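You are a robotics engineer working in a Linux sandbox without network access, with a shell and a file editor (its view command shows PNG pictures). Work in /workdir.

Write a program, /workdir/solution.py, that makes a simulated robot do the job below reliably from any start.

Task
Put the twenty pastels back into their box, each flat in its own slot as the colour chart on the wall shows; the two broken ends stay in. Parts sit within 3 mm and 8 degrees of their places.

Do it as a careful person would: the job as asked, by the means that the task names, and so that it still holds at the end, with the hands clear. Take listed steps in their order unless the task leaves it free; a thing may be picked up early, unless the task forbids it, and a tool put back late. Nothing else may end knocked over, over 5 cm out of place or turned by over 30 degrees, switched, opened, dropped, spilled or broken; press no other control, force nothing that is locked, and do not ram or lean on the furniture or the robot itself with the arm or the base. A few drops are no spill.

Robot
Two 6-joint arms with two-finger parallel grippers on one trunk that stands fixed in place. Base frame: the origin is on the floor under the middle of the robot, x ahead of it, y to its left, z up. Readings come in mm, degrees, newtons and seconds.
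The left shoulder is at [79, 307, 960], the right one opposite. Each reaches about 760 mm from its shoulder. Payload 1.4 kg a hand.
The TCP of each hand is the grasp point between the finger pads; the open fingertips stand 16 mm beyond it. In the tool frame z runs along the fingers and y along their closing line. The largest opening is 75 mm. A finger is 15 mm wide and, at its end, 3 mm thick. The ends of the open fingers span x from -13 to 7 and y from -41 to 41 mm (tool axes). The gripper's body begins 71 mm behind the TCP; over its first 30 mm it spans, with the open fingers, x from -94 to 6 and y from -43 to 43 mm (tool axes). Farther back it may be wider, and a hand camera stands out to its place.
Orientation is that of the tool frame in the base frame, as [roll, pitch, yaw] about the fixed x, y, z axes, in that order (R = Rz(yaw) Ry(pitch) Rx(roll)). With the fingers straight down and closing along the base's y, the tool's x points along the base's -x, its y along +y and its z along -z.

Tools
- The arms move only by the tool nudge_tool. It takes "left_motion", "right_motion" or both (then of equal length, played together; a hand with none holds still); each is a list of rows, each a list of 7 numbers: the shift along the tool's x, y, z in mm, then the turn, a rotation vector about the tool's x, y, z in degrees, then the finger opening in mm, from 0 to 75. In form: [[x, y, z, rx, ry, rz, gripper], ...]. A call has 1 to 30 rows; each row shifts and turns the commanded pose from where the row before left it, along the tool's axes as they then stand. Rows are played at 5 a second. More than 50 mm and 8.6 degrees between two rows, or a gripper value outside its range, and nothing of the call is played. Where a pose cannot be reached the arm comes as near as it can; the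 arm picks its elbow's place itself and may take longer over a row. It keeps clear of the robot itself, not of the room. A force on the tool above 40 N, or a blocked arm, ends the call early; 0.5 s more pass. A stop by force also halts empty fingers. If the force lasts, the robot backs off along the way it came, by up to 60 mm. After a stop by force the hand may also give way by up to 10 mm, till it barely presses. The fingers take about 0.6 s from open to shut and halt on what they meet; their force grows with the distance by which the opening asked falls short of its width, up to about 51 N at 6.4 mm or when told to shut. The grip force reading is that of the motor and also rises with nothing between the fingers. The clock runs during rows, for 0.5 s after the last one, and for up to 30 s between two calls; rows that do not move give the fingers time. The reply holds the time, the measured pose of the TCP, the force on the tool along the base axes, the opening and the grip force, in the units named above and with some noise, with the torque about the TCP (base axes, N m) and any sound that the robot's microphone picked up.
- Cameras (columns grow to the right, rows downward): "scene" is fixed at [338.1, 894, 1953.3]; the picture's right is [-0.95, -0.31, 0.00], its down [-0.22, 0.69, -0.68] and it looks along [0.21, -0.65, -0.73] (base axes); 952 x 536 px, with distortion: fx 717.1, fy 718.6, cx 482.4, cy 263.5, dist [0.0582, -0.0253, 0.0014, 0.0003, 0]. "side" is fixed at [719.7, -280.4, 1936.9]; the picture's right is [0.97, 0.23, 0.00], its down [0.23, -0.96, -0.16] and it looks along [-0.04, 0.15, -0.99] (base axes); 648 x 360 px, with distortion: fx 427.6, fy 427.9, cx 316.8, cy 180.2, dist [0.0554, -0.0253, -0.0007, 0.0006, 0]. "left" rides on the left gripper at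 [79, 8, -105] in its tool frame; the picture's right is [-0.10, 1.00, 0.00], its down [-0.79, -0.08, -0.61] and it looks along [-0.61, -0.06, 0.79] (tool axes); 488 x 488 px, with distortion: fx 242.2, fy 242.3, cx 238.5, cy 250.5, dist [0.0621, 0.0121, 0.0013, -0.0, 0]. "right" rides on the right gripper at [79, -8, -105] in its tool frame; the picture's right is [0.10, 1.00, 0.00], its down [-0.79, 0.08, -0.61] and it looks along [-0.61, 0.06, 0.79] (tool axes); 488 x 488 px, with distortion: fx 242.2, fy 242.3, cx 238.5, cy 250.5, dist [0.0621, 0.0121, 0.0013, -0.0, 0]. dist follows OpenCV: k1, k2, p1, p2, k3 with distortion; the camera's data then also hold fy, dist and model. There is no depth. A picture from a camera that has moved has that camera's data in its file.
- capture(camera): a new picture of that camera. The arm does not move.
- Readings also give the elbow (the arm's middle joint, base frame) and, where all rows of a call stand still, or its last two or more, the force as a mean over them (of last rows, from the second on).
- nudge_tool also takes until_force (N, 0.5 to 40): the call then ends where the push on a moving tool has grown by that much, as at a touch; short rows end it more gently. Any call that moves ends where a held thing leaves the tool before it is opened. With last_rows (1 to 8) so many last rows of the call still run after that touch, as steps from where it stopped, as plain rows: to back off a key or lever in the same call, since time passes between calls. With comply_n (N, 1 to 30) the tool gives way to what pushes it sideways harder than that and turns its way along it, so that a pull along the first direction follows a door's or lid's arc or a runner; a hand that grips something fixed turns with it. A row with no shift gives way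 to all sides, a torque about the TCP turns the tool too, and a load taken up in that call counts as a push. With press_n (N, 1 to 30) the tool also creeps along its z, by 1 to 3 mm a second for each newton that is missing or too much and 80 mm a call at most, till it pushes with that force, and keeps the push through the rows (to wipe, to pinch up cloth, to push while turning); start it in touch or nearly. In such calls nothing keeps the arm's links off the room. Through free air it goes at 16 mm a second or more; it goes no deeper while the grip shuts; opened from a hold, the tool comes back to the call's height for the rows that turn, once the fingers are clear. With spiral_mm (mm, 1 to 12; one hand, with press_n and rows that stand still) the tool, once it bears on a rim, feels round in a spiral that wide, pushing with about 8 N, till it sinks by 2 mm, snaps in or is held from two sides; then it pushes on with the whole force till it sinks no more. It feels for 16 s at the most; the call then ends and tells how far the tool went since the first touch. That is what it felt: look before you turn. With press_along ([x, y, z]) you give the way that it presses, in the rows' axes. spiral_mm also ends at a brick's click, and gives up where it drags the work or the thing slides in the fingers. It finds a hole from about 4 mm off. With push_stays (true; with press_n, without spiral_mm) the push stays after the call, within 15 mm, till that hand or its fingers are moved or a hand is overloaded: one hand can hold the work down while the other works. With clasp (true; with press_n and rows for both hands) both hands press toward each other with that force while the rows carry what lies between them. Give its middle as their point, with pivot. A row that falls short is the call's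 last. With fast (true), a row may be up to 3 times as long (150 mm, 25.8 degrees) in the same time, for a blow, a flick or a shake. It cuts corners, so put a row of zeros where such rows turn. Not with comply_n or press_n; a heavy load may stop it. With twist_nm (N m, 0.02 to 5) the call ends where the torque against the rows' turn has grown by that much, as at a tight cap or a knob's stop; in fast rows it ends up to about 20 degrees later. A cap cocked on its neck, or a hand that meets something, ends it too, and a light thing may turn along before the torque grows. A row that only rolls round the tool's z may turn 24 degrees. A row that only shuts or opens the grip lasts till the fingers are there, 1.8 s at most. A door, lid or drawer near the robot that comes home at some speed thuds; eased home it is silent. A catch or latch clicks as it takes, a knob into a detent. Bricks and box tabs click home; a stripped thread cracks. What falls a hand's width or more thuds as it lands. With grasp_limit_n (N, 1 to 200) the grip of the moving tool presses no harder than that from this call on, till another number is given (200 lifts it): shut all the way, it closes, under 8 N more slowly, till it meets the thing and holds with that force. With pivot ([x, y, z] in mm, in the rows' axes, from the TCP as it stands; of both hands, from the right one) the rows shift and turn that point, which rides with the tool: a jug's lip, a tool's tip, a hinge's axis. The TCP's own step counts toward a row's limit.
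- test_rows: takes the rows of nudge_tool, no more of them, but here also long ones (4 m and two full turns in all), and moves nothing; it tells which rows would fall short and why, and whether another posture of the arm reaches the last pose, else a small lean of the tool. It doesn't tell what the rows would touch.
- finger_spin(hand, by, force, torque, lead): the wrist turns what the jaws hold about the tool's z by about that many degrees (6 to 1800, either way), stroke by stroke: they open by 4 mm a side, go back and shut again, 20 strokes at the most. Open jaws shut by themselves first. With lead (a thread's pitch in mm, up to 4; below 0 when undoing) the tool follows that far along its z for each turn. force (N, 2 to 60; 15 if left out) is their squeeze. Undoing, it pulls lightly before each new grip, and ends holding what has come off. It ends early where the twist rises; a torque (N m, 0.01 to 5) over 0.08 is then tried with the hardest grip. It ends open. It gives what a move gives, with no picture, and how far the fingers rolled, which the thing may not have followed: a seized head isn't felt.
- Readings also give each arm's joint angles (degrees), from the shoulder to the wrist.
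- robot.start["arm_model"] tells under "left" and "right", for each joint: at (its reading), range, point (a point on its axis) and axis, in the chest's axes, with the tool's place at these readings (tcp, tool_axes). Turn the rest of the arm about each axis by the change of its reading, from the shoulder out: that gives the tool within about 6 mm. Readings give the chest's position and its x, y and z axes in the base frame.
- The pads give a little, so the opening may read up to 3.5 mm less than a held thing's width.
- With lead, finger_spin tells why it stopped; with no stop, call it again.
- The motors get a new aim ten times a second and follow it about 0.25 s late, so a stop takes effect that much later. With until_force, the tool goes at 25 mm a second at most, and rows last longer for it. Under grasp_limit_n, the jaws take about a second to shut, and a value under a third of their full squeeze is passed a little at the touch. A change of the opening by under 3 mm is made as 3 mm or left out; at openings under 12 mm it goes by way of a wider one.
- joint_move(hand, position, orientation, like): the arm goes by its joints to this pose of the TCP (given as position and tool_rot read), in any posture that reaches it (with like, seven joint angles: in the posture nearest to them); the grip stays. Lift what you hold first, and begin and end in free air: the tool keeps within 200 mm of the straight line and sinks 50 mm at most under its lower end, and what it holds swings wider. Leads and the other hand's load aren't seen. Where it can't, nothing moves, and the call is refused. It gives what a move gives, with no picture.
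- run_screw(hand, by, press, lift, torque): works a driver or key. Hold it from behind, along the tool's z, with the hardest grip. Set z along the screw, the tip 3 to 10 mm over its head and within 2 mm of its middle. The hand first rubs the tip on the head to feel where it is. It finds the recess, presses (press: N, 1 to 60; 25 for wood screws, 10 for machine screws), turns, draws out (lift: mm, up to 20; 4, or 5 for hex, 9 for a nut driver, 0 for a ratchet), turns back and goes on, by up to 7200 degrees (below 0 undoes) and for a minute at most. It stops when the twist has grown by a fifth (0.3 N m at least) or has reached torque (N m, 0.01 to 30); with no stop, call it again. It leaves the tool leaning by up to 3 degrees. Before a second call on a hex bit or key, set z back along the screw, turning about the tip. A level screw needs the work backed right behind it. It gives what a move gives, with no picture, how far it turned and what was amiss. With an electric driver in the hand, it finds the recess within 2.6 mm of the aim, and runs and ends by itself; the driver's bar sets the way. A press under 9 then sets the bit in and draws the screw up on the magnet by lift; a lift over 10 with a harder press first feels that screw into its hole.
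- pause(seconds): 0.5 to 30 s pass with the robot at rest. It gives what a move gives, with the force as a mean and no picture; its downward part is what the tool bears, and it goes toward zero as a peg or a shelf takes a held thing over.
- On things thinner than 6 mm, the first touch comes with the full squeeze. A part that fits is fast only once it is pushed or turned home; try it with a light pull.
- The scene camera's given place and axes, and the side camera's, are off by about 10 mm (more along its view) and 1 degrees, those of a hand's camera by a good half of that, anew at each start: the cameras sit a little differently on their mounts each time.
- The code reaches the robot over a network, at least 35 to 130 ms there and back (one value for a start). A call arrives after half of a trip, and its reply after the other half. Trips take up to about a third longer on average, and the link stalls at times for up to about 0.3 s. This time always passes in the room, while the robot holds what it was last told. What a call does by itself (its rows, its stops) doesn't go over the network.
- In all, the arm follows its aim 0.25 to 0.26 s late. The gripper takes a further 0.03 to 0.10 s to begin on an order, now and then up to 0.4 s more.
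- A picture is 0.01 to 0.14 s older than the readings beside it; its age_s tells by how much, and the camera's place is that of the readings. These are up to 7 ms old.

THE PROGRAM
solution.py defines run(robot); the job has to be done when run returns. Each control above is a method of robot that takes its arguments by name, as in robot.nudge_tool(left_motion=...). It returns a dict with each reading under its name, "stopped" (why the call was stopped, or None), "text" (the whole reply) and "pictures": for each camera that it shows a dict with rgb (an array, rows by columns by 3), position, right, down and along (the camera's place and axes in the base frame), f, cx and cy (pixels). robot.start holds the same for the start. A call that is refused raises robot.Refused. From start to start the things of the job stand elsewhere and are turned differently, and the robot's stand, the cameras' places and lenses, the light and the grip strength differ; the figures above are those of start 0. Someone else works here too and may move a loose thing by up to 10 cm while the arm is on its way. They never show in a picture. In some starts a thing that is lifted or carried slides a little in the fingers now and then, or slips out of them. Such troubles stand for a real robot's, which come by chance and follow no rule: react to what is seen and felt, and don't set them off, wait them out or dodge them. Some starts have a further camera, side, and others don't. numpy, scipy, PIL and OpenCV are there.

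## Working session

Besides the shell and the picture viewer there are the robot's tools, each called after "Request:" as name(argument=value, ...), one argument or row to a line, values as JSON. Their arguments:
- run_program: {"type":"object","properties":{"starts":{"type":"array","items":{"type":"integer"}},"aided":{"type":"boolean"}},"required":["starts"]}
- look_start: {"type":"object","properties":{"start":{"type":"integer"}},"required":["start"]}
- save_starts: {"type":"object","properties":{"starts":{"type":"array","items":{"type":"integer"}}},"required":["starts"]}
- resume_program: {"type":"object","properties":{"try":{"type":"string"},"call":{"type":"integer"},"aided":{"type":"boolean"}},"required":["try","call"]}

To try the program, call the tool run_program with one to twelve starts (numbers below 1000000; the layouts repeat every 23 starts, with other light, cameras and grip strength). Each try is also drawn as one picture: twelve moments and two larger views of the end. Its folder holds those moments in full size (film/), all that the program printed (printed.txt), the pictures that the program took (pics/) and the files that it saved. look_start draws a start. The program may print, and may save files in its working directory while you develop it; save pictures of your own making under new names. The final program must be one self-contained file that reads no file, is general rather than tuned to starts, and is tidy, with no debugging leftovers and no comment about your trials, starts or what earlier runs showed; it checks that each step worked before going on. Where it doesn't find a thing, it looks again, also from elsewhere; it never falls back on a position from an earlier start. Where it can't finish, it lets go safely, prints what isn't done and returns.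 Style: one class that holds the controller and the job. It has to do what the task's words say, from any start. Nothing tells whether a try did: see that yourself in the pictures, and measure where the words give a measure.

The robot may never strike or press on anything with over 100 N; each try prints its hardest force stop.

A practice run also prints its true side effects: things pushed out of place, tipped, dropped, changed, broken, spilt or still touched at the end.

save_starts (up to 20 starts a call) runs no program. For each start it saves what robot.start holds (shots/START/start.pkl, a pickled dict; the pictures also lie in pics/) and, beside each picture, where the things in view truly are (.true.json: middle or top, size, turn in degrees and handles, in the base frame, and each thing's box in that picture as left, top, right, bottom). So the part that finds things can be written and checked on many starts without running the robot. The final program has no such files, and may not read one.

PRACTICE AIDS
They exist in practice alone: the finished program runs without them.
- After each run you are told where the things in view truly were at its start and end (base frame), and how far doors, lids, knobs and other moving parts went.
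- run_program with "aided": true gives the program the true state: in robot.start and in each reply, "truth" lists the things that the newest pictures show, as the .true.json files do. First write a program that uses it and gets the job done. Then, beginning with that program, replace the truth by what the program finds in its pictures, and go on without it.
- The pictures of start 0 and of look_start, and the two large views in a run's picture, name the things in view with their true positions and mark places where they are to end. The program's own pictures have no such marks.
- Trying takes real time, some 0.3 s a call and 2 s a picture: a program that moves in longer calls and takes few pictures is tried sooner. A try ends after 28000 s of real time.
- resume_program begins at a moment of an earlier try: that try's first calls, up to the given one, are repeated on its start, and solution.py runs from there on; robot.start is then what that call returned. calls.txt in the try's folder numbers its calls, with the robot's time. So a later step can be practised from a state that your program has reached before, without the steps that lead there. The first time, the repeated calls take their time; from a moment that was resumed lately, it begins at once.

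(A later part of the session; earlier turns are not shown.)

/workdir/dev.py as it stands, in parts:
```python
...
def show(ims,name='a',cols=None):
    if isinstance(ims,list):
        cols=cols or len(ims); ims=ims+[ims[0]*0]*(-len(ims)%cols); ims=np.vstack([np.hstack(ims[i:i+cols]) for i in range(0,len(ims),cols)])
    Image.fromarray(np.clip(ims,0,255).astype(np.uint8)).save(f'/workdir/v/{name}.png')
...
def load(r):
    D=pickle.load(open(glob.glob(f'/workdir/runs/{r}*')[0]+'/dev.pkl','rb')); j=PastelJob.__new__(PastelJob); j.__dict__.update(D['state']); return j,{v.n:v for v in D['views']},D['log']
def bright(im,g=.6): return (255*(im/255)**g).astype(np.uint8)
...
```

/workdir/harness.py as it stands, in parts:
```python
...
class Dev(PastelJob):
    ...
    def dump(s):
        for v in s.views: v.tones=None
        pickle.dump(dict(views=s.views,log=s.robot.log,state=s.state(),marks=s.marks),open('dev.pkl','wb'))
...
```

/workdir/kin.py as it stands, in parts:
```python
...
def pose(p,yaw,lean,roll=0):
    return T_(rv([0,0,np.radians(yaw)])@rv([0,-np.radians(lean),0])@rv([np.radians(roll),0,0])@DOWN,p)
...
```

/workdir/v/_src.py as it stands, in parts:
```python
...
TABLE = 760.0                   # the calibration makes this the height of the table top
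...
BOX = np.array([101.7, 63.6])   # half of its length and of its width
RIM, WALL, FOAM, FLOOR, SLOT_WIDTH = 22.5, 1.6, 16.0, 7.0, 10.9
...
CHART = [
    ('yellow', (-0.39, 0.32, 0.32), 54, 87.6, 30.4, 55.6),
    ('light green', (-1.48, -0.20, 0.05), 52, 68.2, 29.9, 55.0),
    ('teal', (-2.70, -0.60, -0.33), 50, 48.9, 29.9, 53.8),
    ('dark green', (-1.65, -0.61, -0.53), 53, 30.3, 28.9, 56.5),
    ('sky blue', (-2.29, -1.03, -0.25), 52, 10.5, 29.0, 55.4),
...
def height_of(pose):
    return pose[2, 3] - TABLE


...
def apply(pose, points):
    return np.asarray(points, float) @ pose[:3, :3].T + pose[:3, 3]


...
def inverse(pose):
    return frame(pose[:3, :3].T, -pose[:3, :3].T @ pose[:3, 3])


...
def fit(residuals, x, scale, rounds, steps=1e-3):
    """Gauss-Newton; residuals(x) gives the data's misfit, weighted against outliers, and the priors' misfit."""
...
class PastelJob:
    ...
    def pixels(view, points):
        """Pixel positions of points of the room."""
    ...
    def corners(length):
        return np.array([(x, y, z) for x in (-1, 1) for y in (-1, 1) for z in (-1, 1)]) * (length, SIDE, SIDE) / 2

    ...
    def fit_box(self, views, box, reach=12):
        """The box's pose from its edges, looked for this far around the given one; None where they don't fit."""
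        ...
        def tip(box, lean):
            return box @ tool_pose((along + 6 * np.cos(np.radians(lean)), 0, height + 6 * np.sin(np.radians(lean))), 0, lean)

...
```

View /workdir/v/a.png

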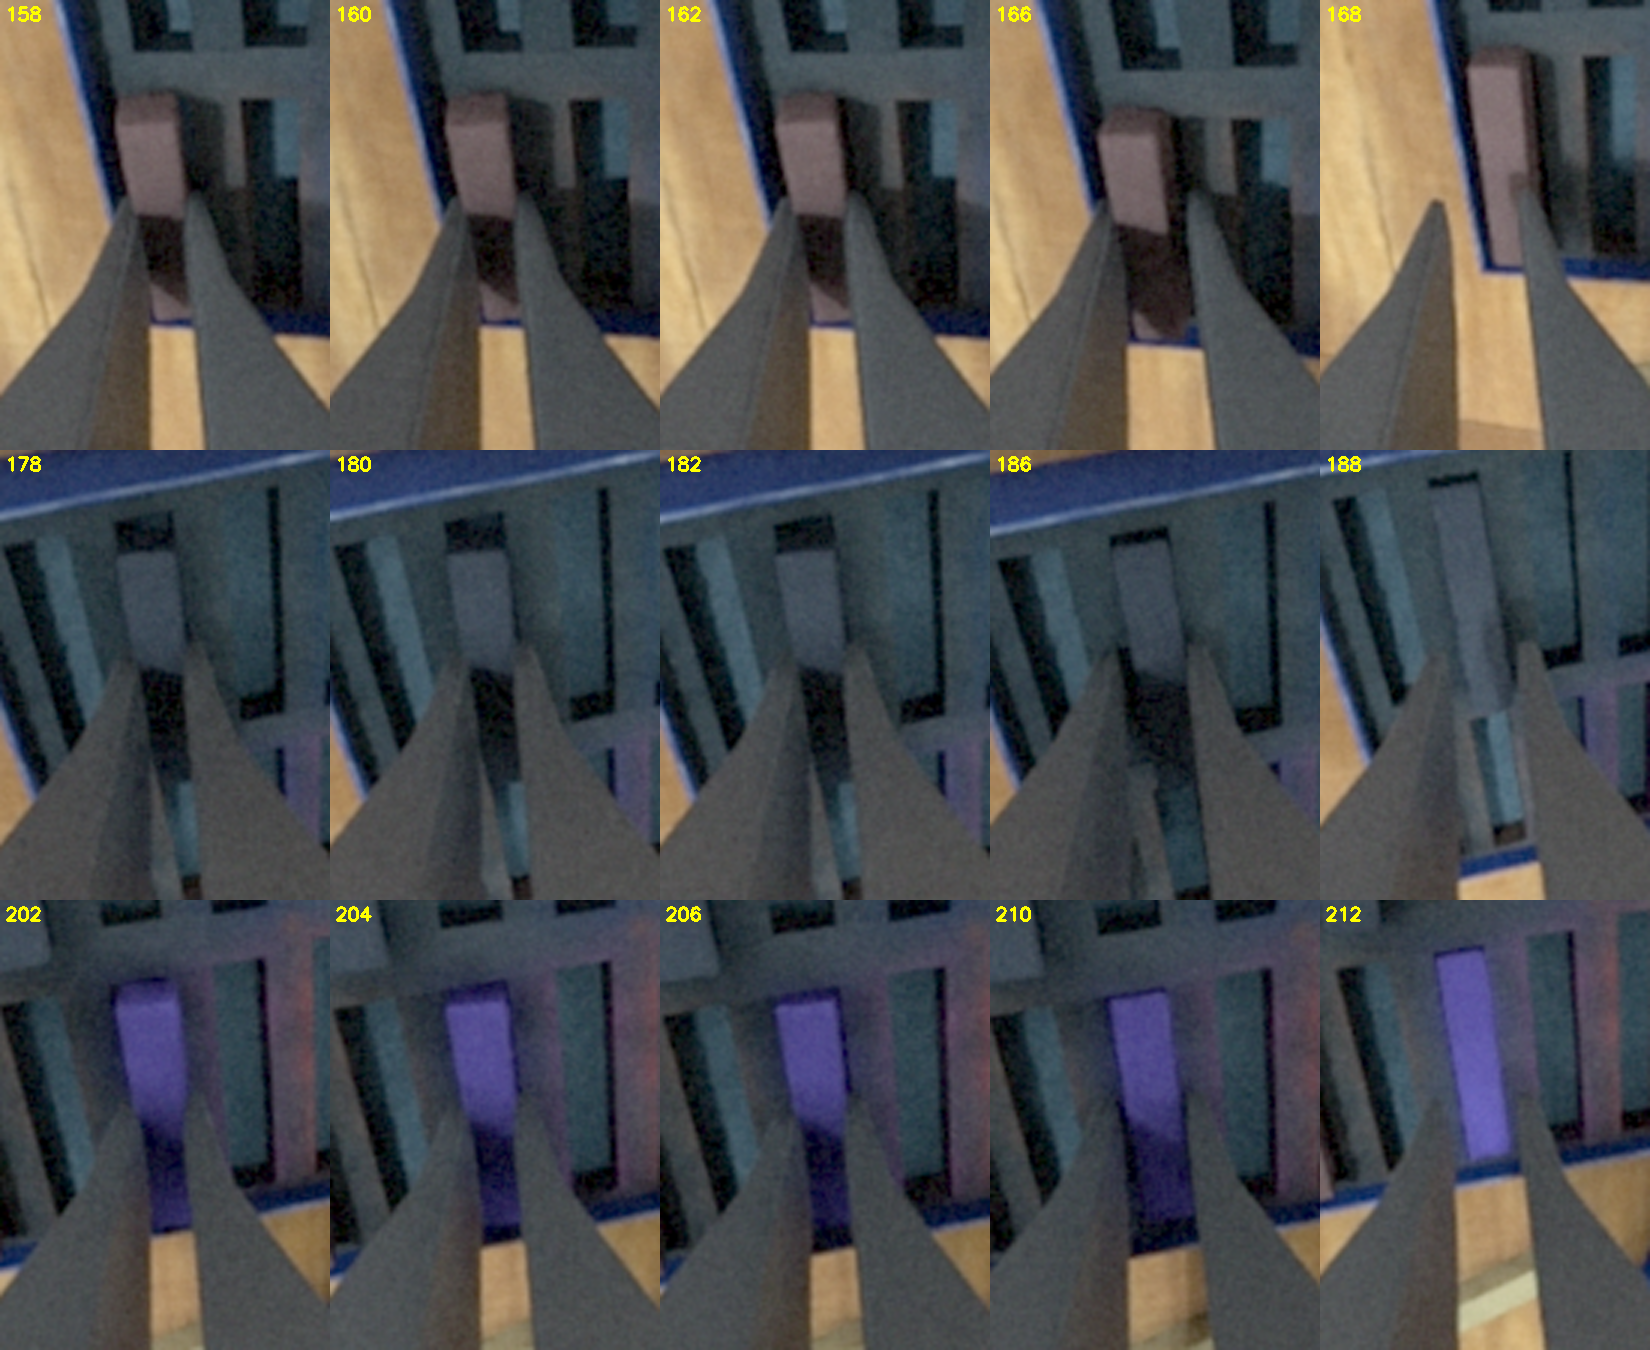

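```bash
cd /workdir && cat p4_box.py && sed -n 1,200p p3_pastel.py
```

```text
    # ------------------------------------------------------------------ seeing the box and the table

    def table_map(self, views, height):
        """Tones of all views laid on one level plane, as a weighted mean, with each cell's place."""
        total, weights = 0, 1e-6
        for view in views:
            tones, clear, grid = self.plan_view(view, self.tones(view), flat(560, 0, 0, height), (400, 660), 4)
            way = view.pose[:3, 3] - grid
            weight = clear * (way[..., 2] / np.linalg.norm(way, axis=2)) ** 6
            total, weights = total + np.clip(tones, -2, 2) * weight[..., None], weights + weight
        return total / weights[..., None], weights > 1e-3, grid

    def spot_box(self, views):
        """The rough pose of the box: the darkest oblong of its size that hasn't the wood's hue."""
        tones, seen, grid = self.table_map(views, TABLE + FOAM)
        dark = np.float32(seen * np.where((tones[..., 2] < -0.7) & (tones[..., 1] < -0.3) & (tones[..., 1] > -1.4), 1, -1))
        wood = np.float32(seen & (np.abs(tones[..., :2]) < (0.2, 0.3)).all(2))
        cells = np.stack(np.meshgrid(*[np.arange(-160, 161, 4)] * 2, indexing='ij'), -1)
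        best = (-np.inf,)
        for yaw in range(-40, 41, 2):
            out = (np.abs(cells @ flat(0, 0, yaw)[:2, :2]) - BOX).max(2)
            score = (cv2.filter2D(dark, -1, np.float32(out < 0), borderType=cv2.BORDER_CONSTANT)
                     + cv2.filter2D(wood, -1, np.float32((out > 0) & (out < 24)), borderType=cv2.BORDER_CONSTANT))
            best = max(best, (score.max(), yaw, score.argmax()))
        return flat(*grid.reshape(-1, 3)[best[2], :2], best[1])

    def box_edges(self, eye):
        """Points of the box's outline and of the empty slots' edges that show from this place, each with its way out."""
        points, normals = [], []

        def oblong(middle, half, height, counts):
            for axis in (0, 1):
                for normal in (np.eye(2)[axis], -np.eye(2)[axis]):
                    for part in np.linspace(-1, 1, 2 * counts[axis] + 1)[1::2]:
                        points.append(np.r_[middle + half * (normal + part * np.eye(2)[1 - axis]), height])
                        normals.append(np.r_[normal, 0])

        oblong(0, BOX, RIM, (14, 22))
        outline = len(points)
        for pastel in self.pastels:
            if not pastel.home:
                oblong(pastel.slot, np.array([SLOT_WIDTH, pastel.slot_length]) / 2, FOAM, (4, 1))
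        points, normals = np.array(points), np.array(normals)
        outer = np.arange(len(points)) < outline
        facing = ((points - eye) * normals).sum(1)
        points[outer & (facing < 0), 2] = 0
        over_rim = points + (eye - points) * (RIM - FOAM) / (eye[2] - FOAM)
        shows = outer | ((facing > 0.15 * eye[2]) & (np.abs(over_rim[:, :2]) < BOX - 4).all(1))
        return points[shows], normals[shows], outer[shows]

    def edge_profiles(self, view, box, offsets):
        """For each edge point in sight, how steeply the picture brightens outward at these offsets from it."""
        eye = apply(inverse(box), view.pose[:3, 3])
        points, normals, outer = self.box_edges(eye)
        along = np.cross((0, 0, 1), normals)
        where = self.pixels(view, apply(box, points[:, None, None] + offsets[:, None, None] * normals[:, None, None]
                                        + np.linspace(-3, 3, 5)[:, None] * along[:, None, None]))[..., ::-1].T
        clear = map_coordinates(view.clear, where, order=0).min(0).T > 0
        light = (view.rgb / np.float32(255)) ** GAMMA
        levels = np.where(outer[:, None], *[map_coordinates(image, where, order=1).mean(0).T
                                            for image in (light[..., 0], light.sum(2))])
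        slope = gaussian_filter1d(levels, 2.0, order=1)
        contrast = slope / (gaussian_filter1d(levels, 4.0) + 0.003) * clear
        way = points - eye
        weight = np.minimum(1, 170 * eye[2] / (way ** 2).sum(1)) * clear[:, len(offsets) // 2]
        lever = np.c_[normals[:, :2], np.radians(np.cross(points, normals)[:, 2])]
        keep = weight > 0.25
        return [part[keep] for part in (slope, contrast, weight, lever, outer, points, normals)]

    def fit_box(self, views, box, reach=12):
        """The box's pose from its edges, looked for this far around the given one; None where they don't fit."""
        step = 0.25
        offsets = np.arange(-reach - 10, reach + 10.1, step)
        _, contrast, weight, lever, outer = map(np.concatenate, list(zip(*[self.edge_profiles(v, box, offsets) for v in views]))[:5])
        if outer.sum() < 10:
            return None
        shifts = np.arange(-reach, reach + 0.1, 1.0)
        tries = np.stack(np.meshgrid(shifts, shifts, shifts[::2] / 3), -1).reshape(-1, 3)
        gain = maximum_filter1d(np.clip(contrast, 0, np.where(outer, 0.3, 0.1)[:, None]), 5) * weight[:, None]
        index = np.clip(np.round((tries @ lever.T - offsets[0]) / step), 0, len(offsets) - 1).astype(int)
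        box = box @ flat(*tries[gain[np.arange(len(gain)), index].sum(1).argmax()], 0)
        for half in (2.5, 1.5, 1.5):
            offsets = np.arange(-half - 2, half + 2.1, step)
            slope, contrast, weight, lever, outer, points, normals = map(np.concatenate, zip(*[self.edge_profiles(v, box, offsets) for v in views]))
            peak = 8 + slope[:, 8:-8].argmax(1)
            good = (peak > 8) & (peak < len(offsets) - 9) & (contrast[np.arange(len(peak)), peak] > np.where(outer, 0.1, 0.03))
            if good.sum() < 15:
                return None
            change = fit(lambda x: ((lever @ x - offsets[peak])[good] * weight[good], x / 5), np.zeros(3), 0.3, 4)
            box = box @ flat(*change, 0)
        agree = good & (np.abs(lever @ change - offsets[peak]) < 1)
        self.dbg = Record(points=points, normals=normals, outer=outer, good=good, off=offsets[peak] - lever @ change, weight=weight, agree=agree)
        return box if agree[outer].mean() > 0.4 and np.abs(lever[agree & outer, :2]).sum(0).min() >= 3 else None

    # ------------------------------------------------------------------ seeing the pastels

    @staticmethod
    def log_tones(view):
        """Per pixel: log(red / green), log(green / blue) and log brightness."""
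        level = np.log(cv2.GaussianBlur(view.rgb.astype(np.float32), (0, 0), 0.7) + 6)
        return np.dstack([level[..., 0] - level[..., 1], level[..., 1] - level[..., 2], level.mean(2)])

    def wood_tone(self, view):
        tones = self.log_tones(view)
        wood = (view.clear > 0) & (np.abs(tones[..., :2] - view.arm.wood) < (0.2, 0.35)).all(2)
        return np.median(tones[wood], 0) if wood.sum() > 2000 else np.r_[view.arm.wood, 4.6]

    def tones(self, view):
        """The picture's tones, relative to the wood's in this camera."""
        if view.tones is None:
            view.tones = np.float32(self.log_tones(view) - np.r_[view.arm.wood, self.wood_tone(view)[2]])
        return view.tones

    @staticmethod
    def corners(length):
        return np.array([(x, y, z) for x in (-1, 1) for y in (-1, 1) for z in (-1, 1)]) * (length, SIDE, SIDE) / 2

    def blobs(self, view, pastels, plane, half):
        """For each of these pastels, the rough poses of the patches of its hue and size on a square of that plane."""
        tones, clear, grid = self.plan_view(view, self.tones(view), plane, (half, half), 1)
        way = grid - view.pose[:3, 3]
        clear &= np.hypot(way[..., 0], way[..., 1]) < -1.7 * way[..., 2]
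        for pastel in pastels:
            off = np.linalg.norm((tones[..., :2] - pastel.colour[:2]) @ HUE_SCALE, axis=2)
            alike = (clear & (off < 0.45 * np.linalg.norm(pastel.colour[:2] @ HUE_SCALE))
                     & (np.abs(tones[..., 2] - pastel.colour[2] + 0.25) < 0.85))
            _, parts, sizes, _ = cv2.connectedComponentsWithStats(
                cv2.morphologyEx(np.uint8(alike), cv2.MORPH_OPEN, np.ones((4, 4))))
            for label in np.nonzero((sizes[:, 4] > 5 * pastel.length) & (sizes[:, 4] < 32 * pastel.length))[0]:
                part = parts == label
                points = grid[part][:, :2]
                spread, axes = np.linalg.eigh(np.cov(points.T))
                width, length = np.sqrt(12 * spread)
                if width < 28 and -14 < length - pastel.length < 20 and self.unlike(pastel, np.median(tones[part], 0)) < 6:
                    yield pastel, flat(*points.mean(0), np.degrees(np.arctan2(axes[1, 1], axes[0, 1])), plane[2, 3])

    @staticmethod
    def unlike(pastel, colour, length=None):
        """How far a colour and a length are from this pastel's, counted in their usual scatter."""
        off = (colour - pastel.colour) / ((0.03, 0.04, 0.25) + (0.08, 0.08, 0) * np.abs(pastel.colour))
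        return np.linalg.norm(np.r_[off, 0 if length is None else (length - pastel.length) / 2.5])

    def top_colour(self, view, pose, length):
        points = [(x, y, SIDE / 2) for x in np.linspace(-1, 1, 15) * (length / 2 - 7) for y in (-1.5, 0, 1.5)]
        column, row = np.clip(np.round(self.pixels(view, apply(pose, points))), 0, len(view.clear) - 1).astype(int).T
        seen = view.clear[row, column] > 0
        return np.median(self.tones(view)[row[seen], column[seen]], 0) if seen.sum() > 10 else None

    def outline_depth(self, view, pose, length, where):
        """How many pixels these image points lie within the outline of a pastel at this pose."""
        corners = self.pixels(view, apply(pose, self.corners(length)))
        hull = corners[cv2.convexHull(corners.astype(np.float32), returnPoints=False)[:, 0]]
        sides = np.roll(hull, -1, 0) - hull
        normals = sides[:, ::-1] * (-1, 1) / (np.linalg.norm(sides, axis=1)[:, None] + 1e-9)
        return (where @ normals.T - (hull * normals).sum(1)).min(1)

    def fit_pastel(self, view, pose, length, colour, spread, length_spread):
        """Fit a pastel's outline to the pixels of its hue; spread says how freely its pose may change, axis by axis."""
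        spread = np.r_[spread, length_spread]
        free = spread > 0
        change = np.zeros(7)
        for reach in (10, 5):
            start, size = pose @ twist(change[:6]), length + change[6]
            corners = self.pixels(view, apply(start, self.corners(size)))
            low, high = np.clip([corners.min(0) - reach, corners.max(0) + reach], 0, len(view.clear)).astype(int)
            where = np.stack(np.meshgrid(np.arange(low[0], high[0]), np.arange(low[1], high[1])), -1).reshape(-1, 2)
            where = where[view.clear[where[:, 1], where[:, 0]] > 0]
            depth = self.outline_depth(view, start, size, where)
            where, depth = where[depth > -reach], depth[depth > -reach]
            if (depth > 0).sum() < 60 or (depth < -2).sum() < 60:
                return None
            hue = self.tones(view)[where[:, 1], where[:, 0], :2] @ HUE_SCALE
            ground = np.median(hue[depth < -2], 0)
            step = colour[:2] @ HUE_SCALE - ground
            share = (hue - ground) @ step / (step @ step + 1e-6)
            stray = np.abs((hue - ground) @ (step[1], -step[0])) / (step @ step + 1e-6)
            share = np.clip(2.2 * share - 0.45, 0, 1) * (stray < 0.6)

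            def misfit(x):
                change[free] = x
                inside = self.outline_depth(view, pose @ twist(change[:6]), length + change[6], where)
                return 0.5 + 0.5 * np.tanh(inside / (0.2 * reach)) - share, x / spread[free]

            error = misfit(fit(misfit, change[free], 1.0, 4, 0.02))[0]
        return Record(pose=pose @ twist(change[:6]), length=length + change[6], change=change,
                      misfit=(error ** 2).sum() / (depth > 0).sum(), shown=(depth > 0).sum() / cv2.contourArea(cv2.convexHull(np.float32(corners))))

    def sightings(self, view, pastels):
        """Where things like these pastels lie on the table in this view."""
        found = []
        for pastel, pose in self.blobs(view, pastels, flat(*view.pose[:2, 3], 0, TABLE + SIDE / 2), 300):
            colour = self.top_colour(view, pose, pastel.length)
            if colour is None or any(apart(seen.pose, pose) < 8 for seen in found):
                continue
            seen = self.fit_pastel(view, pose, pastel.length, colour, (5, 5, 0, 0, 0, 8), 10)
            if seen and seen.misfit < 0.2:
                seen.colour = self.top_colour(view, seen.pose, seen.length)
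                way = view.pose[:3, 3] - seen.pose[:3, 3]
                seen.weight = (way[2] / np.linalg.norm(way)) ** 4 * seen.shown ** 2
                if seen.colour is not None and seen.shown > 0.8:
                    found.append(seen)
        return found

    def identify(self, views, pastels):
        """Find these pastels in the views and note their poses; one that isn't seen keeps the pose it has."""
        groups = []
        for seen in sorted((s for view in views for s in self.sightings(view, pastels)), key=lambda s: -s.weight):
            group = next((g for g in groups if apart(g[0].pose, seen.pose) < 11), None)
            if group:
                group.append(seen)
            else:
                groups.append([seen])
        costs = np.full((len(pastels), len(groups) + len(pastels)), 5.0)
        for k, group in enumerate(groups):
            colour, length = np.median([s.colour for s in group[:5]], 0), np.median([s.length for s in group[:5]])
            unlike = np.array([self.unlike(pastel, colour, length) for pastel in self.pastels])
            costs[:, k] = (3 * unlike - 2 * unlike.min() + 1 / len(group))[[pastel.index for pastel in pastels]]
        self.dbg = []
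        for i, k in zip(*linear_sum_assignment(costs)):
            if k < len(groups):
                pastels[i].pose = groups[k][0].pose
                self.dbg.append((pastels[i].name, costs[i, k], groups[k]))
```

```bash
cd /workdir && cat p2_calib.py
```

```text
    # ------------------------------------------------------------------ camera geometry

    @staticmethod
    def pixels(view, points):
        """Pixel positions of points of the room."""
        local = (np.asarray(points, float) - view.pose[:3, 3]) @ view.pose[:3, :3]
        n = np.clip(local[..., :2] / np.maximum(local[..., 2:], 1.0), -3, 3)
        k1, k2, p1, p2, _ = view.arm.dist
        x, y = n[..., 0], n[..., 1]
        r2 = x * x + y * y
        gain = 1 + k1 * np.minimum(r2, 2.5) + k2 * np.minimum(r2, 2.5) ** 2
        bent = np.stack([x * gain + 2 * p1 * x * y + p2 * (r2 + 2 * x * x),
                         y * gain + 2 * p2 * x * y + p1 * (r2 + 2 * y * y)], -1)
        return bent * view.arm.focal + view.arm.centre

    @staticmethod
    def rays(arm, pixels):
        """Directions, in the camera's axes, of the rays through these pixels."""
        bent = (np.asarray(pixels, float).reshape(-1, 1, 2) - arm.centre) / arm.focal
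        n = cv2.undistortPoints(bent, np.eye(3), arm.dist)[:, 0]
        return np.c_[n, np.ones(len(n))]

    @staticmethod
    def hits(pose, rays, height):
        """Where rays from a camera at this pose meet the level plane of that height."""
        way = rays @ pose[:3, :3].T
        return pose[:3, 3] + way * ((height - pose[2, 3]) / np.minimum(way[:, 2], -1e-3))[:, None]

    def plan_view(self, view, image, plane, size, step):
        """The image laid on a plane: rows along its x, columns along its y, and which of its pixels are in sight."""
        a, b = [np.arange(-half, half + step / 2, step) for half in size]
        grid = apply(plane, np.stack(np.broadcast_arrays(a[:, None], b[None, :], 0.0), -1))
        where = self.pixels(view, grid).astype(np.float32)
        return (cv2.remap(image, where, None, cv2.INTER_CUBIC), cv2.remap(view.clear, where, None, cv2.INTER_NEAREST) > 0,
                grid)

    # ------------------------------------------------------------------ calibration

    def wood_features(self, view):
        """Marks in the table's grain: their rays, rough places and descriptors."""
        step, half = 0.8, 280
        plane = flat(*view.pose[:2, 3], 0)
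        image, clear, _ = self.plan_view(view, view.rgb, plane, (half, half), step)
        image = image.astype(np.float32)
        wood = (clear & (image[..., 0] > 1.4 * image[..., 2]) & (image[..., 0] > 55)).astype(np.float32)
        level = np.log(image[..., :2].sum(2) + 10) * wood
        fine, broad = [cv2.GaussianBlur(level, (0, 0), s) / (cv2.GaussianBlur(wood, (0, 0), s) + 1e-3) for s in (0.9, 8)]
        grain = np.clip(128 + 900 * (fine - broad) * wood, 0, 255).astype(np.uint8)
        marks, descriptors = cv2.SIFT_create(1500, contrastThreshold=0.02, edgeThreshold=15).detectAndCompute(
            grain, cv2.erode(wood.astype(np.uint8), np.ones((11, 11))))
        if len(marks) < 20:
            return None
        places = apply(plane, [((m.pt[1] - 0.25) * step - half, (m.pt[0] - 0.25) * step - half, 0) for m in marks])
        return Record(rays=apply(inverse(view.pose), places), places=places[:, :2], descriptors=descriptors)

    @staticmethod
    def match_features(a, b, gate):
        near = ((a.places[:, None] - b.places[None]) ** 2).sum(2) < gate ** 2
        found = cv2.BFMatcher().knnMatch(a.descriptors, b.descriptors, 2, near.astype(np.uint8))
        pairs = np.array([(m[0].queryIdx, m[0].trainIdx) for m in found
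                          if len(m) == 2 and m[0].distance < 0.8 * m[1].distance])
        if len(pairs) < 12:
            return None
        mapping, good = cv2.findHomography(a.places[pairs[:, 0]], b.places[pairs[:, 1]], cv2.RANSAC, 1.5)
        if mapping is None or good.sum() < 10:
            return None
        pairs = pairs[good[:, 0] > 0]
        return pairs[np.linspace(0, len(pairs) - 1, min(len(pairs), 60)).astype(int)]

    def align_views(self, views):
        """Move the cameras till all views agree on where the marks of the grain lie; gives each view's mark count."""
        marks = [self.wood_features(view) for view in views]
        owner, rays = [], []
        for i, a in enumerate(marks):
            for j, b in enumerate(marks[:i]):
                pairs = self.match_features(a, b, 90) if a and b else None
                if pairs is not None:
                    owner += [(i, j)] * len(pairs)
                    rays += list(np.stack([a.rays[pairs[:, 0]], b.rays[pairs[:, 1]]], 1))
        if not owner:
            return np.zeros(len(views))
        owner, rays = np.array(owner), np.array(rays)

        def mismatch(shifts, extra):
            poses = np.array([view.pose @ twist(shift) for view, shift in zip(views, shifts)])[owner]
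            poses = poses @ np.array([twist(extra[:6]), twist(extra[6:])])
            way = np.einsum('nkij,nkj->nki', poses[..., :3, :3], rays)
            way *= (TABLE - poses[..., 2:3, 3]) / way[..., 2:]
            spots = poses[..., :2, 3] + way[..., :2]
            return (spots[:, 0] - spots[:, 1]) * 240 / np.linalg.norm(way, axis=2).mean(1)[:, None]

        shifts = np.zeros((len(views), 6))
        stiffness = np.tile([0.05, 0.05, 0.05, 0.2, 0.2, 0.2], len(views)) ** 2
        columns = (owner[:, :, None] * 6 + np.arange(6)).reshape(-1, 12)
        for width in (30, 15, 6, 3, 1.5, 1, 0.7, 0.7, 0.7, 0.7):
            misfit = mismatch(shifts, np.zeros(12))
            slope = np.stack([(mismatch(shifts, step) - misfit) / 1e-3 for step in 1e-3 * np.eye(12)], 2)
            weight = 1 / (1 + (misfit ** 2).sum(1) / width ** 2)
            normal, push = np.diag(stiffness), stiffness * shifts.ravel()
            np.add.at(normal, (columns[:, :, None], columns[:, None]), np.einsum('n,nai,naj->nij', weight, slope, slope))
            np.add.at(push, columns, np.einsum('n,nai,na->ni', weight, slope, misfit))
            shifts -= np.linalg.solve(normal, push).reshape(-1, 6)
        for view, shift in zip(views, shifts):
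            view.pose = view.pose @ twist(shift)
        return np.bincount(owner[weight > 0.3].ravel(), minlength=len(views))

    def calibrate(self, views):
        """Fit each arm's errors to the aligned views; gives the views that could be aligned."""
        views = [view for view, count in zip(views, self.align_views(views)) if count >= 60]
        middle = np.array([450, 0, TABLE])

        def scaled(pose, percent):
            return frame(pose[:3, :3], middle + (pose[:3, 3] - middle) * (1 + percent / 100))

        def misfit(x):
            errors = dict(zip(HANDS, x[1:].reshape(2, -1)))
            gaps = [self.gap(self.camera_pose(view.arm, view.q, view.slack, errors[view.arm.hand]),
                             scaled(view.pose, x[0])) / VIEW_SPREAD for view in views]
            return np.ravel(gaps), np.r_[x[0] / 5, ((x[1:].reshape(2, -1) - ERROR_MEAN) / ERROR_SPREAD).ravel()]

        x = fit(misfit, np.r_[0, ERROR_MEAN, ERROR_MEAN], [100, 20, 5, 3, 3], 5)
        for arm, errors in zip(self.arms, x[1:].reshape(2, -1)):
            arm.errors = errors
        self.dbg = x[0], misfit(x)[0].reshape(-1, 6) * VIEW_SPREAD
        for view in views:
            view.pose = scaled(view.pose, x[0])
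        return views

    def find_fingers(self, arm, views):
        """From pictures with the fingers wide open: where the camera sits, going by their tips."""
        level = np.mean([(view.rgb[..., 0] / 255.0) ** GAMMA for view in views], 0).astype(np.float32)
        level = cv2.GaussianBlur(level, (0, 0), 0.7)
        seen = level > 0.3 * np.median(level[:180])
        seen[:170], seen[340:] = True, False
        _, parts = cv2.connectedComponents((~seen).astype(np.uint8))
        hidden = parts == parts[-1, 0]
        tips = []
        for first, last in ((120, 240), (240, 360)):
            rows, columns = np.nonzero(hidden[:300, first:last])
            row, column = rows.min(), int(round(columns[rows <= rows.min() + 1].mean())) + first
            patch = cv2.resize(level[row - 6:row + 7, column - 8:column + 9], None, fx=10, fy=10,
                               interpolation=cv2.INTER_CUBIC)
            rows, columns = np.nonzero(patch < (np.median(patch[:40]) + patch.min()) / 2)
            tips.append((column - 8.45 + columns[rows < rows.min() + 15].mean() / 10, row - 6.45 + rows.min() / 10))
        a, b = self.rays(arm, tips)
        axes = inverse(arm.mount)[:3, :3]
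        normal = np.cross(a, b) / np.linalg.norm(np.cross(a, b))
        across = axes[:, 1] - normal * (normal @ axes[:, 1])
        depths = np.linalg.lstsq(np.c_[-a, b], TIP_SPAN * across, rcond=None)[0]
        axes = turn(np.cross(axes[:, 1], across)) @ axes
        arm.eye = frame(position=TIP_CORNER) @ inverse(frame(axes, (depths[0] * a + depths[1] * b) / 2))

    def clear_mask(self, arm, opening):
        """The pixels that the gripper doesn't hide at this opening."""
        view = Record(arm=arm, pose=arm.eye)
        parts = [(piece + (0, opening / 2, 0)) * (1, side, 1) for piece in FINGER for side in (-1, 1)]
        parts.append([(x, y, -78) for x in (7, -90) for y in (-55, 55)])
        hidden = np.zeros(arm.size, np.uint8)
        for part in parts:
            cv2.fillConvexPoly(hidden, cv2.convexHull(np.int32(np.round(self.pixels(view, part)))), 1)
        hidden[int(0.72 * len(hidden)):] = 1
        return cv2.erode(1 - hidden, np.ones((5, 5)), borderValue=0)
```

```bash
cd /workdir && cat > t46.py <<'E'
from dev import *
j,V,L=load(sys.argv[1]); ims=[]
def wire(im,v,pts,edges,z,off,col):
    c=(j.pixels(v,pts)+.5-off)*z-.5
    for a,b in edges: cv2.line(im,tuple(np.round(c[a]*16).astype(int)),tuple(np.round(c[b]*16).astype(int)),col,1,cv2.LINE_AA,4)
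E8=[(a,b) for a in range(8) for b in range(a) if bin(a^b).count('1')==1]
for n in map(int,sys.argv[2:]):
    v=V[n]; c=j.pixels(v,(v.pose@inverse(v.arm.eye))[None,:3,3])[0].astype(int); off=c-(45,70); z=5
    im=bright(v.rgb[off[1]:off[1]+150,off[0]:off[0]+90]); im=cv2.resize(im,None,fx=z,fy=z,interpolation=cv2.INTER_CUBIC)
    for p,h in zip(j.pastels,v.homes): p.home=h
    b=j.fit_box([v],v.box,4); b=v.box if b is None else b
    for p in j.pastels:
        wire(im,v,apply(b,[(*(p.slot+np.array(s)*(SLOT_WIDTH,p.slot_length)/2),FOAM) for s in((1,1),(1,-1),(-1,-1),(-1,1))]),[(0,1),(1,2),(2,3),(3,0)],z,off,(0,255,0))
    if v.held:
        p=j.pastels[v.held[0]]; wire(im,v,apply(v.pose@inverse(v.arm.eye)@v.held[1],j.corners(p.slot_length-1.6)),E8,z,off,(255,255,0))
    cv2.putText(im,str(n),(5,20),0,.6,(255,255,0),2); ims.append(im)
    print(n,v.arm.errors[20:])
show(ims,cols=min(len(ims),4))
E
python3 t46.py 012_start109 154 156 158 174 176 178 223 225
```

```text
154 [  0.00  -0.20   0.13  -0.57  -0.25   0.34]
156 [  0.00  -0.20   0.13  -0.57  -0.25   0.34]
158 [  0.00  -0.20   0.13  -0.57  -0.25   0.34]
174 [  0.00  -0.20   0.13  -0.57  -0.25   0.34]
176 [  0.00  -0.20   0.13  -0.57  -0.25   0.34]
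178 [  0.00  -0.20   0.13  -0.57  -0.25   0.34]
223 [  0.01   0.15  -0.00   0.09  -0.66  -0.13]
225 [  0.01   0.15  -0.00   0.09  -0.66  -0.13]
```

View /workdir/v/a.png

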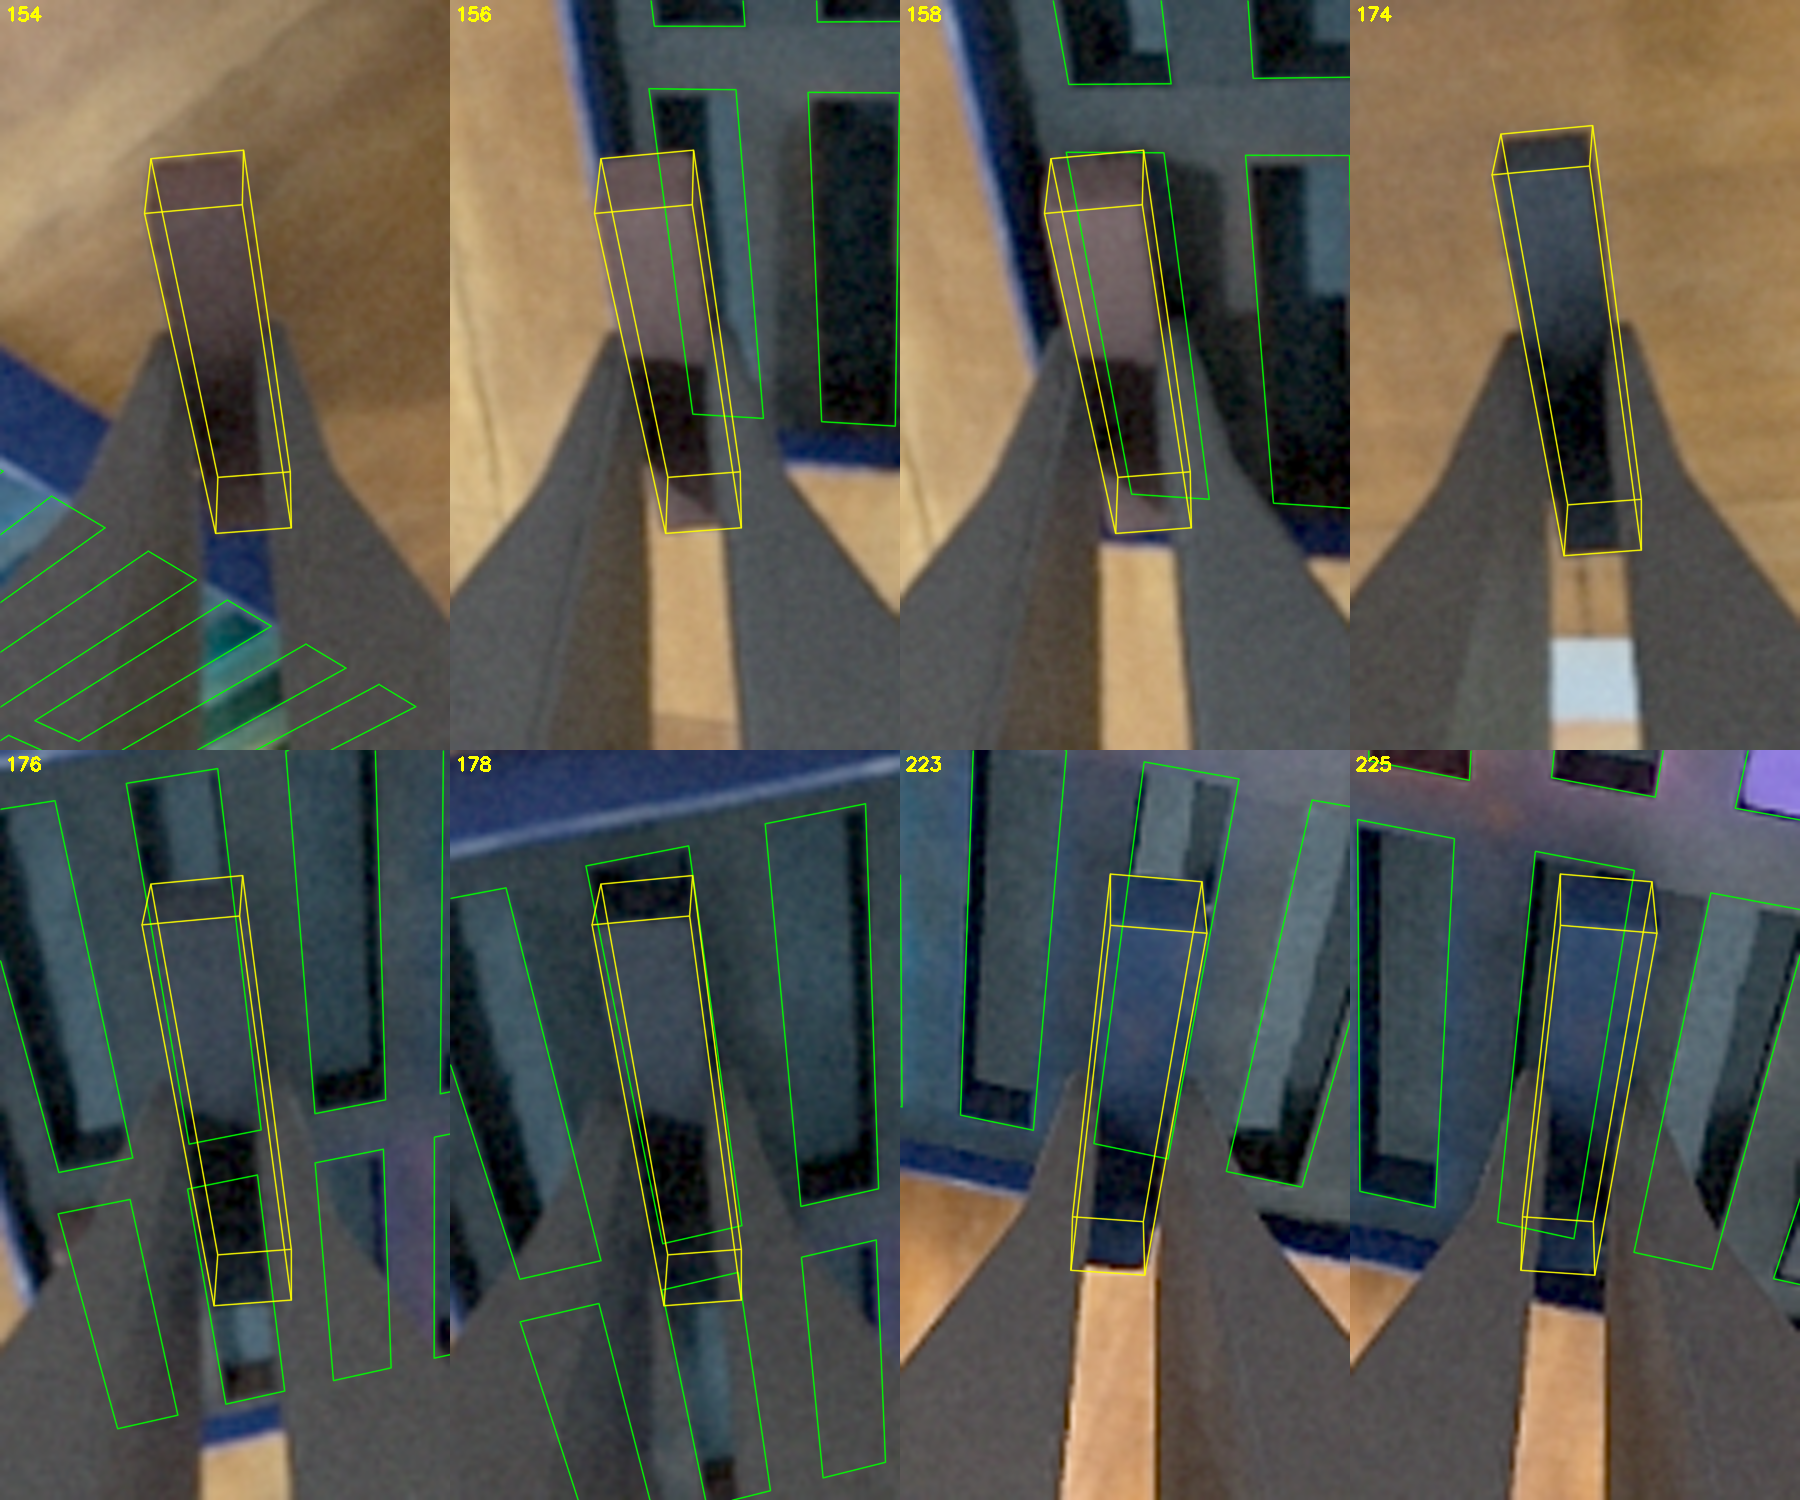

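```bash
cd /workdir && cat > t47.py <<'E'
from dev import *
j,V,L=load(sys.argv[1])
for n,v in V.items():
    if v.held is None or height_of(v.tip)>30: continue
    p=j.pastels[v.held[0]]; P=v.tip@v.held[1]
    f=apply(v.tip,[(x,s*(v.width/2+y),0) for x in(-6,7) for y in(0,3) for s in(-1,1)])[:,2]-TABLE
    c=apply(P,j.corners(p.slot_length-1.6))[:,2]-TABLE
    print(n,p.name,'tip %.1f lowest finger %.1f lowest corner %.1f'%(height_of(v.tip),f.min(),c.min()),'w',v.width,'truth',[(t['centre'],t['tilt']) for t in v.truth if t['name']==p.name+' pastel'],P[:3,3])
E
python3 t47.py 012_start109
```

```text
158 dark brown tip 20.5 lowest finger 18.4 lowest corner 12.9 w 9.0 truth [([355.0, 4.0, 781.0], 12)] [357.50   6.25 780.53]
160 dark brown tip 20.3 lowest finger 18.2 lowest corner 12.9 w 9.0 truth [([355.0, 4.0, 781.0], 12)] [357.58   4.39 780.32]
162 dark brown tip 19.4 lowest finger 17.3 lowest corner 12.1 w 9.0 truth [([356.0, 3.0, 781.0], 12)] [358.41   3.65 779.41]
164 dark brown tip 19.8 lowest finger 17.7 lowest corner 12.4 w 9.0 truth [([356.0, 3.0, 781.0], 12)] [357.43   3.82 779.82]
166 dark brown tip 16.0 lowest finger 13.3 lowest corner 8.4 w 14.1 truth [([355.0, 3.0, 780.0], 0)] [355.94   5.31 776.04]
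178 dark grey tip 19.4 lowest finger 17.5 lowest corner 12.5 w 9.0 truth [([372.0, 62.0, 780.0], 12)] [374.08  64.62 780.09]
180 dark grey tip 19.2 lowest finger 17.4 lowest corner 12.6 w 9.0 truth [([372.0, 62.0, 780.0], 12)] [372.69  66.08 779.92]
182 dark grey tip 18.8 lowest finger 17.0 lowest corner 12.2 w 9.0 truth [([370.0, 63.0, 779.0], 12)] [371.70  66.47 779.50]
184 dark grey tip 19.0 lowest finger 17.1 lowest corner 12.3 w 9.0 truth [([370.0, 63.0, 779.0], 12)] [372.08  65.80 779.67]
186 dark grey tip 16.8 lowest finger 14.5 lowest corner 10.2 w 14.1 truth [([371.0, 64.0, 776.0], 10)] [371.71  66.70 777.43]
202 violet tip 21.1 lowest finger 19.2 lowest corner 14.1 w 9.0 truth [([395.0, 7.0, 782.0], 12)] [398.48   9.22 781.48]
204 violet tip 15.6 lowest finger 14.0 lowest corner 9.3 w 9.0 truth [([392.0, 1.0, 776.0], 11)] [395.49   4.19 775.94]
206 violet tip 13.1 lowest finger 11.6 lowest corner 7.1 w 9.0 truth [([392.0, -1.0, 774.0], 11)] [395.24   2.06 773.48]
208 violet tip 13.2 lowest finger 11.7 lowest corner 7.2 w 9.0 truth [([392.0, -1.0, 774.0], 11)] [395.64   2.52 773.58]
210 violet tip 13.2 lowest finger 11.3 lowest corner 7.2 w 14.1 truth [([392.0, -1.0, 771.0], 0)] [395.43   2.56 773.60]
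225 navy blue tip 19.1 lowest finger 17.1 lowest corner 11.6 w 9.0 truth [([402.0, 63.0, 780.0], 12)] [404.22  65.80 779.20]
227 navy blue tip 18.4 lowest finger 16.3 lowest corner 11.2 w 9.0 truth [([402.0, 63.0, 780.0], 12)] [402.69  67.24 778.51]
229 navy blue tip 17.9 lowest finger 15.9 lowest corner 10.9 w 9.0 truth [([402.0, 64.0, 779.0], 11)] [402.68  68.57 778.07]
231 navy blue tip 18.5 lowest finger 16.5 lowest corner 11.4 w 9.0 truth [([403.0, 64.0, 780.0], 11)] [403.32  68.08 778.65]
233 navy blue tip 16.7 lowest finger 14.2 lowest corner 9.4 w 13.8 truth [([401.0, 63.0, 780.0], 8)] [402.19  66.99 776.79]
249 red tip 21.1 lowest finger 19.0 lowest corner 14.0 w 9.0 truth [([430.0, 8.0, 782.0], 12)] [432.17  10.19 781.81]
251 red tip 18.9 lowest finger 17.1 lowest corner 12.5 w 9.0 truth [([426.0, 3.0, 780.0], 11)] [429.26   4.59 779.65]
253 red tip 14.3 lowest finger 12.7 lowest corner 8.4 w 9.0 truth [([424.0, -2.0, 775.0], 11)] [427.22   0.15 775.11]
255 red tip 14.3 lowest finger 12.7 lowest corner 8.3 w 9.0 truth [([424.0, -2.0, 775.0], 11)] [427.65  -0.08 775.06]
257 red tip 14.0 lowest finger 11.9 lowest corner 8.0 w 14.1 truth [([424.0, -2.0, 771.0], 0)] [427.62  -0.04 774.72]
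270 sky blue tip 20.4 lowest finger 18.4 lowest corner 13.1 w 9.0 truth [([440.0, 60.0, 781.0], 12)] [442.74  63.15 780.90]
272 sky blue tip 18.8 lowest finger 17.0 lowest corner 12.0 w 9.0 truth [([438.0, 62.0, 780.0], 12)] [439.30  66.46 779.28]
274 sky blue tip 18.5 lowest finger 16.7 lowest corner 11.8 w 9.0 truth [([437.0, 63.0, 780.0], 12)] [439.41  68.08 779.00]
276 sky blue tip 16.8 lowest finger 15.0 lowest corner 10.1 w 9.0 truth [([436.0, 64.0, 777.0], 11)] [439.12  68.71 777.29]
278 sky blue tip 15.4 lowest finger 13.2 lowest corner 8.8 w 14.1 truth [([437.0, 64.0, 771.0], 0)] [438.55  68.82 775.89]
```

```bash
cd /workdir
cat > t48.py <<'E'
from dev import *
import dev
from scipy.optimize import least_squares
OBS=[];NV=0
for r in ('012_start109','011_start109','009_start109','009_start110'):
    j,V,L=load(r)
    for p,c in zip(j.pastels,CHART): p.slot=np.array(c[3:5]); p.slot_length=c[5]
    for n,v in V.items():
        if getattr(v,'box',None) is None or v.pose[2,3]>1050 or np.hypot(*(v.pose[:2,3]-v.box[:2,3]))>170: continue
        for p,h in zip(j.pastels,v.homes): p.home=h
        b=j.fit_box([v],v.box,8)
        if b is None or j.dbg.agree.mean()<.6: continue
        d=j.dbg; g=d.good&(np.abs(d.off)<2)
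        P=d.points[g]+d.normals[g]*d.off[g,None]
        eye=apply(inverse(b),v.pose[:3,3])
        for q,nm,o,w in zip(P,d.normals[g],d.outer[g],d.weight[g]):
            k=-1 if o else int(np.argmin([np.abs((q[:2]-p.slot)/(10,p.slot_length/2+3)).max() for p in j.pastels]))
            OBS.append([NV,k,*q,*nm[:2],*eye,w])
        NV+=1
O=np.array(OBS); print(NV,len(O)); pickle.dump(O,open('v/ba.pkl','wb'))
E
time python3 t48.py
cat > t49.py <<'E'
from dev import *
from scipy.optimize import least_squares
from scipy.sparse import lil_matrix
O=pickle.load(open('v/ba.pkl','rb')); vi=O[:,0].astype(int); k=O[:,1].astype(int); q=O[:,2:5]; nm=O[:,5:7]; eye=O[:,7:10]; w=O[:,10]; NV=vi.max()+1
S0=np.array([c[3:6] for c in CHART]); kind=np.where(k>=0,2,np.where(q[:,2]>10,0,1))
def res(x,full=False):
    bx,by,rim,foam,sw,bx0,by0=x[:7]; S=S0+x[7:67].reshape(20,3); P=x[67:].reshape(-1,4)[vi]
    h=np.array([rim,0,foam])[kind]+P[:,3]
    p=eye[:,:2]+(q-eye)[:,:2]*((h-eye[:,2])/(q-eye)[:,2])[:,None]
    p=p+P[:,:2]+np.radians(P[:,2:3])*p[:,::-1]*(-1,1)
    c=np.where(k[:,None]>=0,S[k,:2],0); half=np.where(k[:,None]>=0,np.c_[np.full(len(k),sw),S[k,2]]/2,np.where(kind[:,None]==0,(bx,by),(bx0,by0)))
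    e=((p-c)*nm).sum(1)-(half*np.abs(nm)).sum(1)
    if full: return e
    return np.r_[e*w,x[7:67]/3,x[67:].reshape(-1,4)[:,3]/.5*.3,(bx0-bx)*2,(by0-by)*2]
x=np.r_[BOX,RIM,FOAM,SLOT_WIDTH,BOX,np.zeros(60+4*NV)]
x=fit(lambda x:(res(x)[:len(O)],res(x)[len(O):]),x,.3,5)
print(x[:7]); print(np.c_[S0+x[7:67].reshape(20,3),x[7:67].reshape(20,3)]); e=res(x,True)
for t in range(3): print(t,(kind==t).sum(),np.median(np.abs(e[kind==t])),[ (np.median(e[(kind==t)&(nm@d>.5)]).round(2),((kind==t)&(nm@d>.5)).sum()) for d in((1,0),(-1,0),(0,1),(0,-1))])
print(x[67:].reshape(-1,4).std(0),x[67:].reshape(-1,4).mean(0))
E
time python3 t49.py
```

```text
84 8068
[101.93  63.73  21.97  15.74  10.81 101.88  63.83]
[[ 88.19  30.46  55.34   0.59   0.06  -0.26]
 [ 68.56  29.86  54.81   0.36  -0.04  -0.19]
 [ 49.26  29.94  53.48   0.36   0.04  -0.32]
 [ 30.48  28.92  56.27   0.18   0.02  -0.23]
 [ 10.79  28.96  55.03   0.29  -0.04  -0.37]
 [ -8.94  28.59  54.57   0.26  -0.01  -0.23]
 [-28.78  28.55  55.24   0.32   0.05  -0.06]
 [-48.27  29.09  54.52   0.23   0.09   0.02]
 [-67.60  28.26  54.90   0.10   0.16   0.10]
 [-86.95  27.71  54.77   0.15   0.21   0.17]
 [ 87.48 -21.79  35.43   0.38  -0.59   0.63]
 [ 68.23 -23.64  37.85   0.13  -0.64   0.85]
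 [ 48.89 -32.21  54.50   0.39  -0.01  -0.40]
 [ 29.38 -33.25  53.68   0.18  -0.15  -0.22]
 [  9.41 -33.10  53.81   0.11  -0.00  -0.19]
 [-10.41 -32.96  54.51   0.09  -0.16  -0.09]
 [-29.91 -33.65  52.52   0.09   0.05  -0.08]
 [-49.02 -33.92  52.22   0.08  -0.02  -0.08]
 [-69.09 -33.84  51.63   0.01   0.06  -0.47]
 [-88.92 -33.56  51.99  -0.12   0.24  -0.41]]
0 2313 0.1542255456364643 [(np.float64(0.01), np.int64(550)), (np.float64(-0.0), np.int64(756)), (np.float64(0.0), np.int64(394)), (np.float64(0.01), np.int64(613))]
1 833 0.07165245578840285 [(np.float64(nan), np.int64(0)), (np.float64(-0.01), np.int64(42)), (np.float64(0.0), np.int64(490)), (np.float64(-0.0), np.int64(301))]
2 4922 0.08170650076100738 [(np.float64(0.0), np.int64(3277)), (np.float64(-0.0), np.int64(721)), (np.float64(0.0), np.int64(383)), (np.float64(-0.0), np.int64(541))]
[  0.25   0.42   0.08   0.54] [  0.09   0.02  -0.06   0.00]
real	0m8.266s
user	0m14.600s
sys	0m0.602s
numpy/_core/fromnumeric.py:3860: RuntimeWarning: Mean of empty slice.
  return _methods._mean(a, axis=axis, dtype=dtype,
numpy/_core/_methods.py:144: RuntimeWarning: invalid value encountered in scalar divide
  ret = ret.dtype.type(ret / rcount)

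real	0m5.519s
user	0m6.125s
sys	0m0.164s
```

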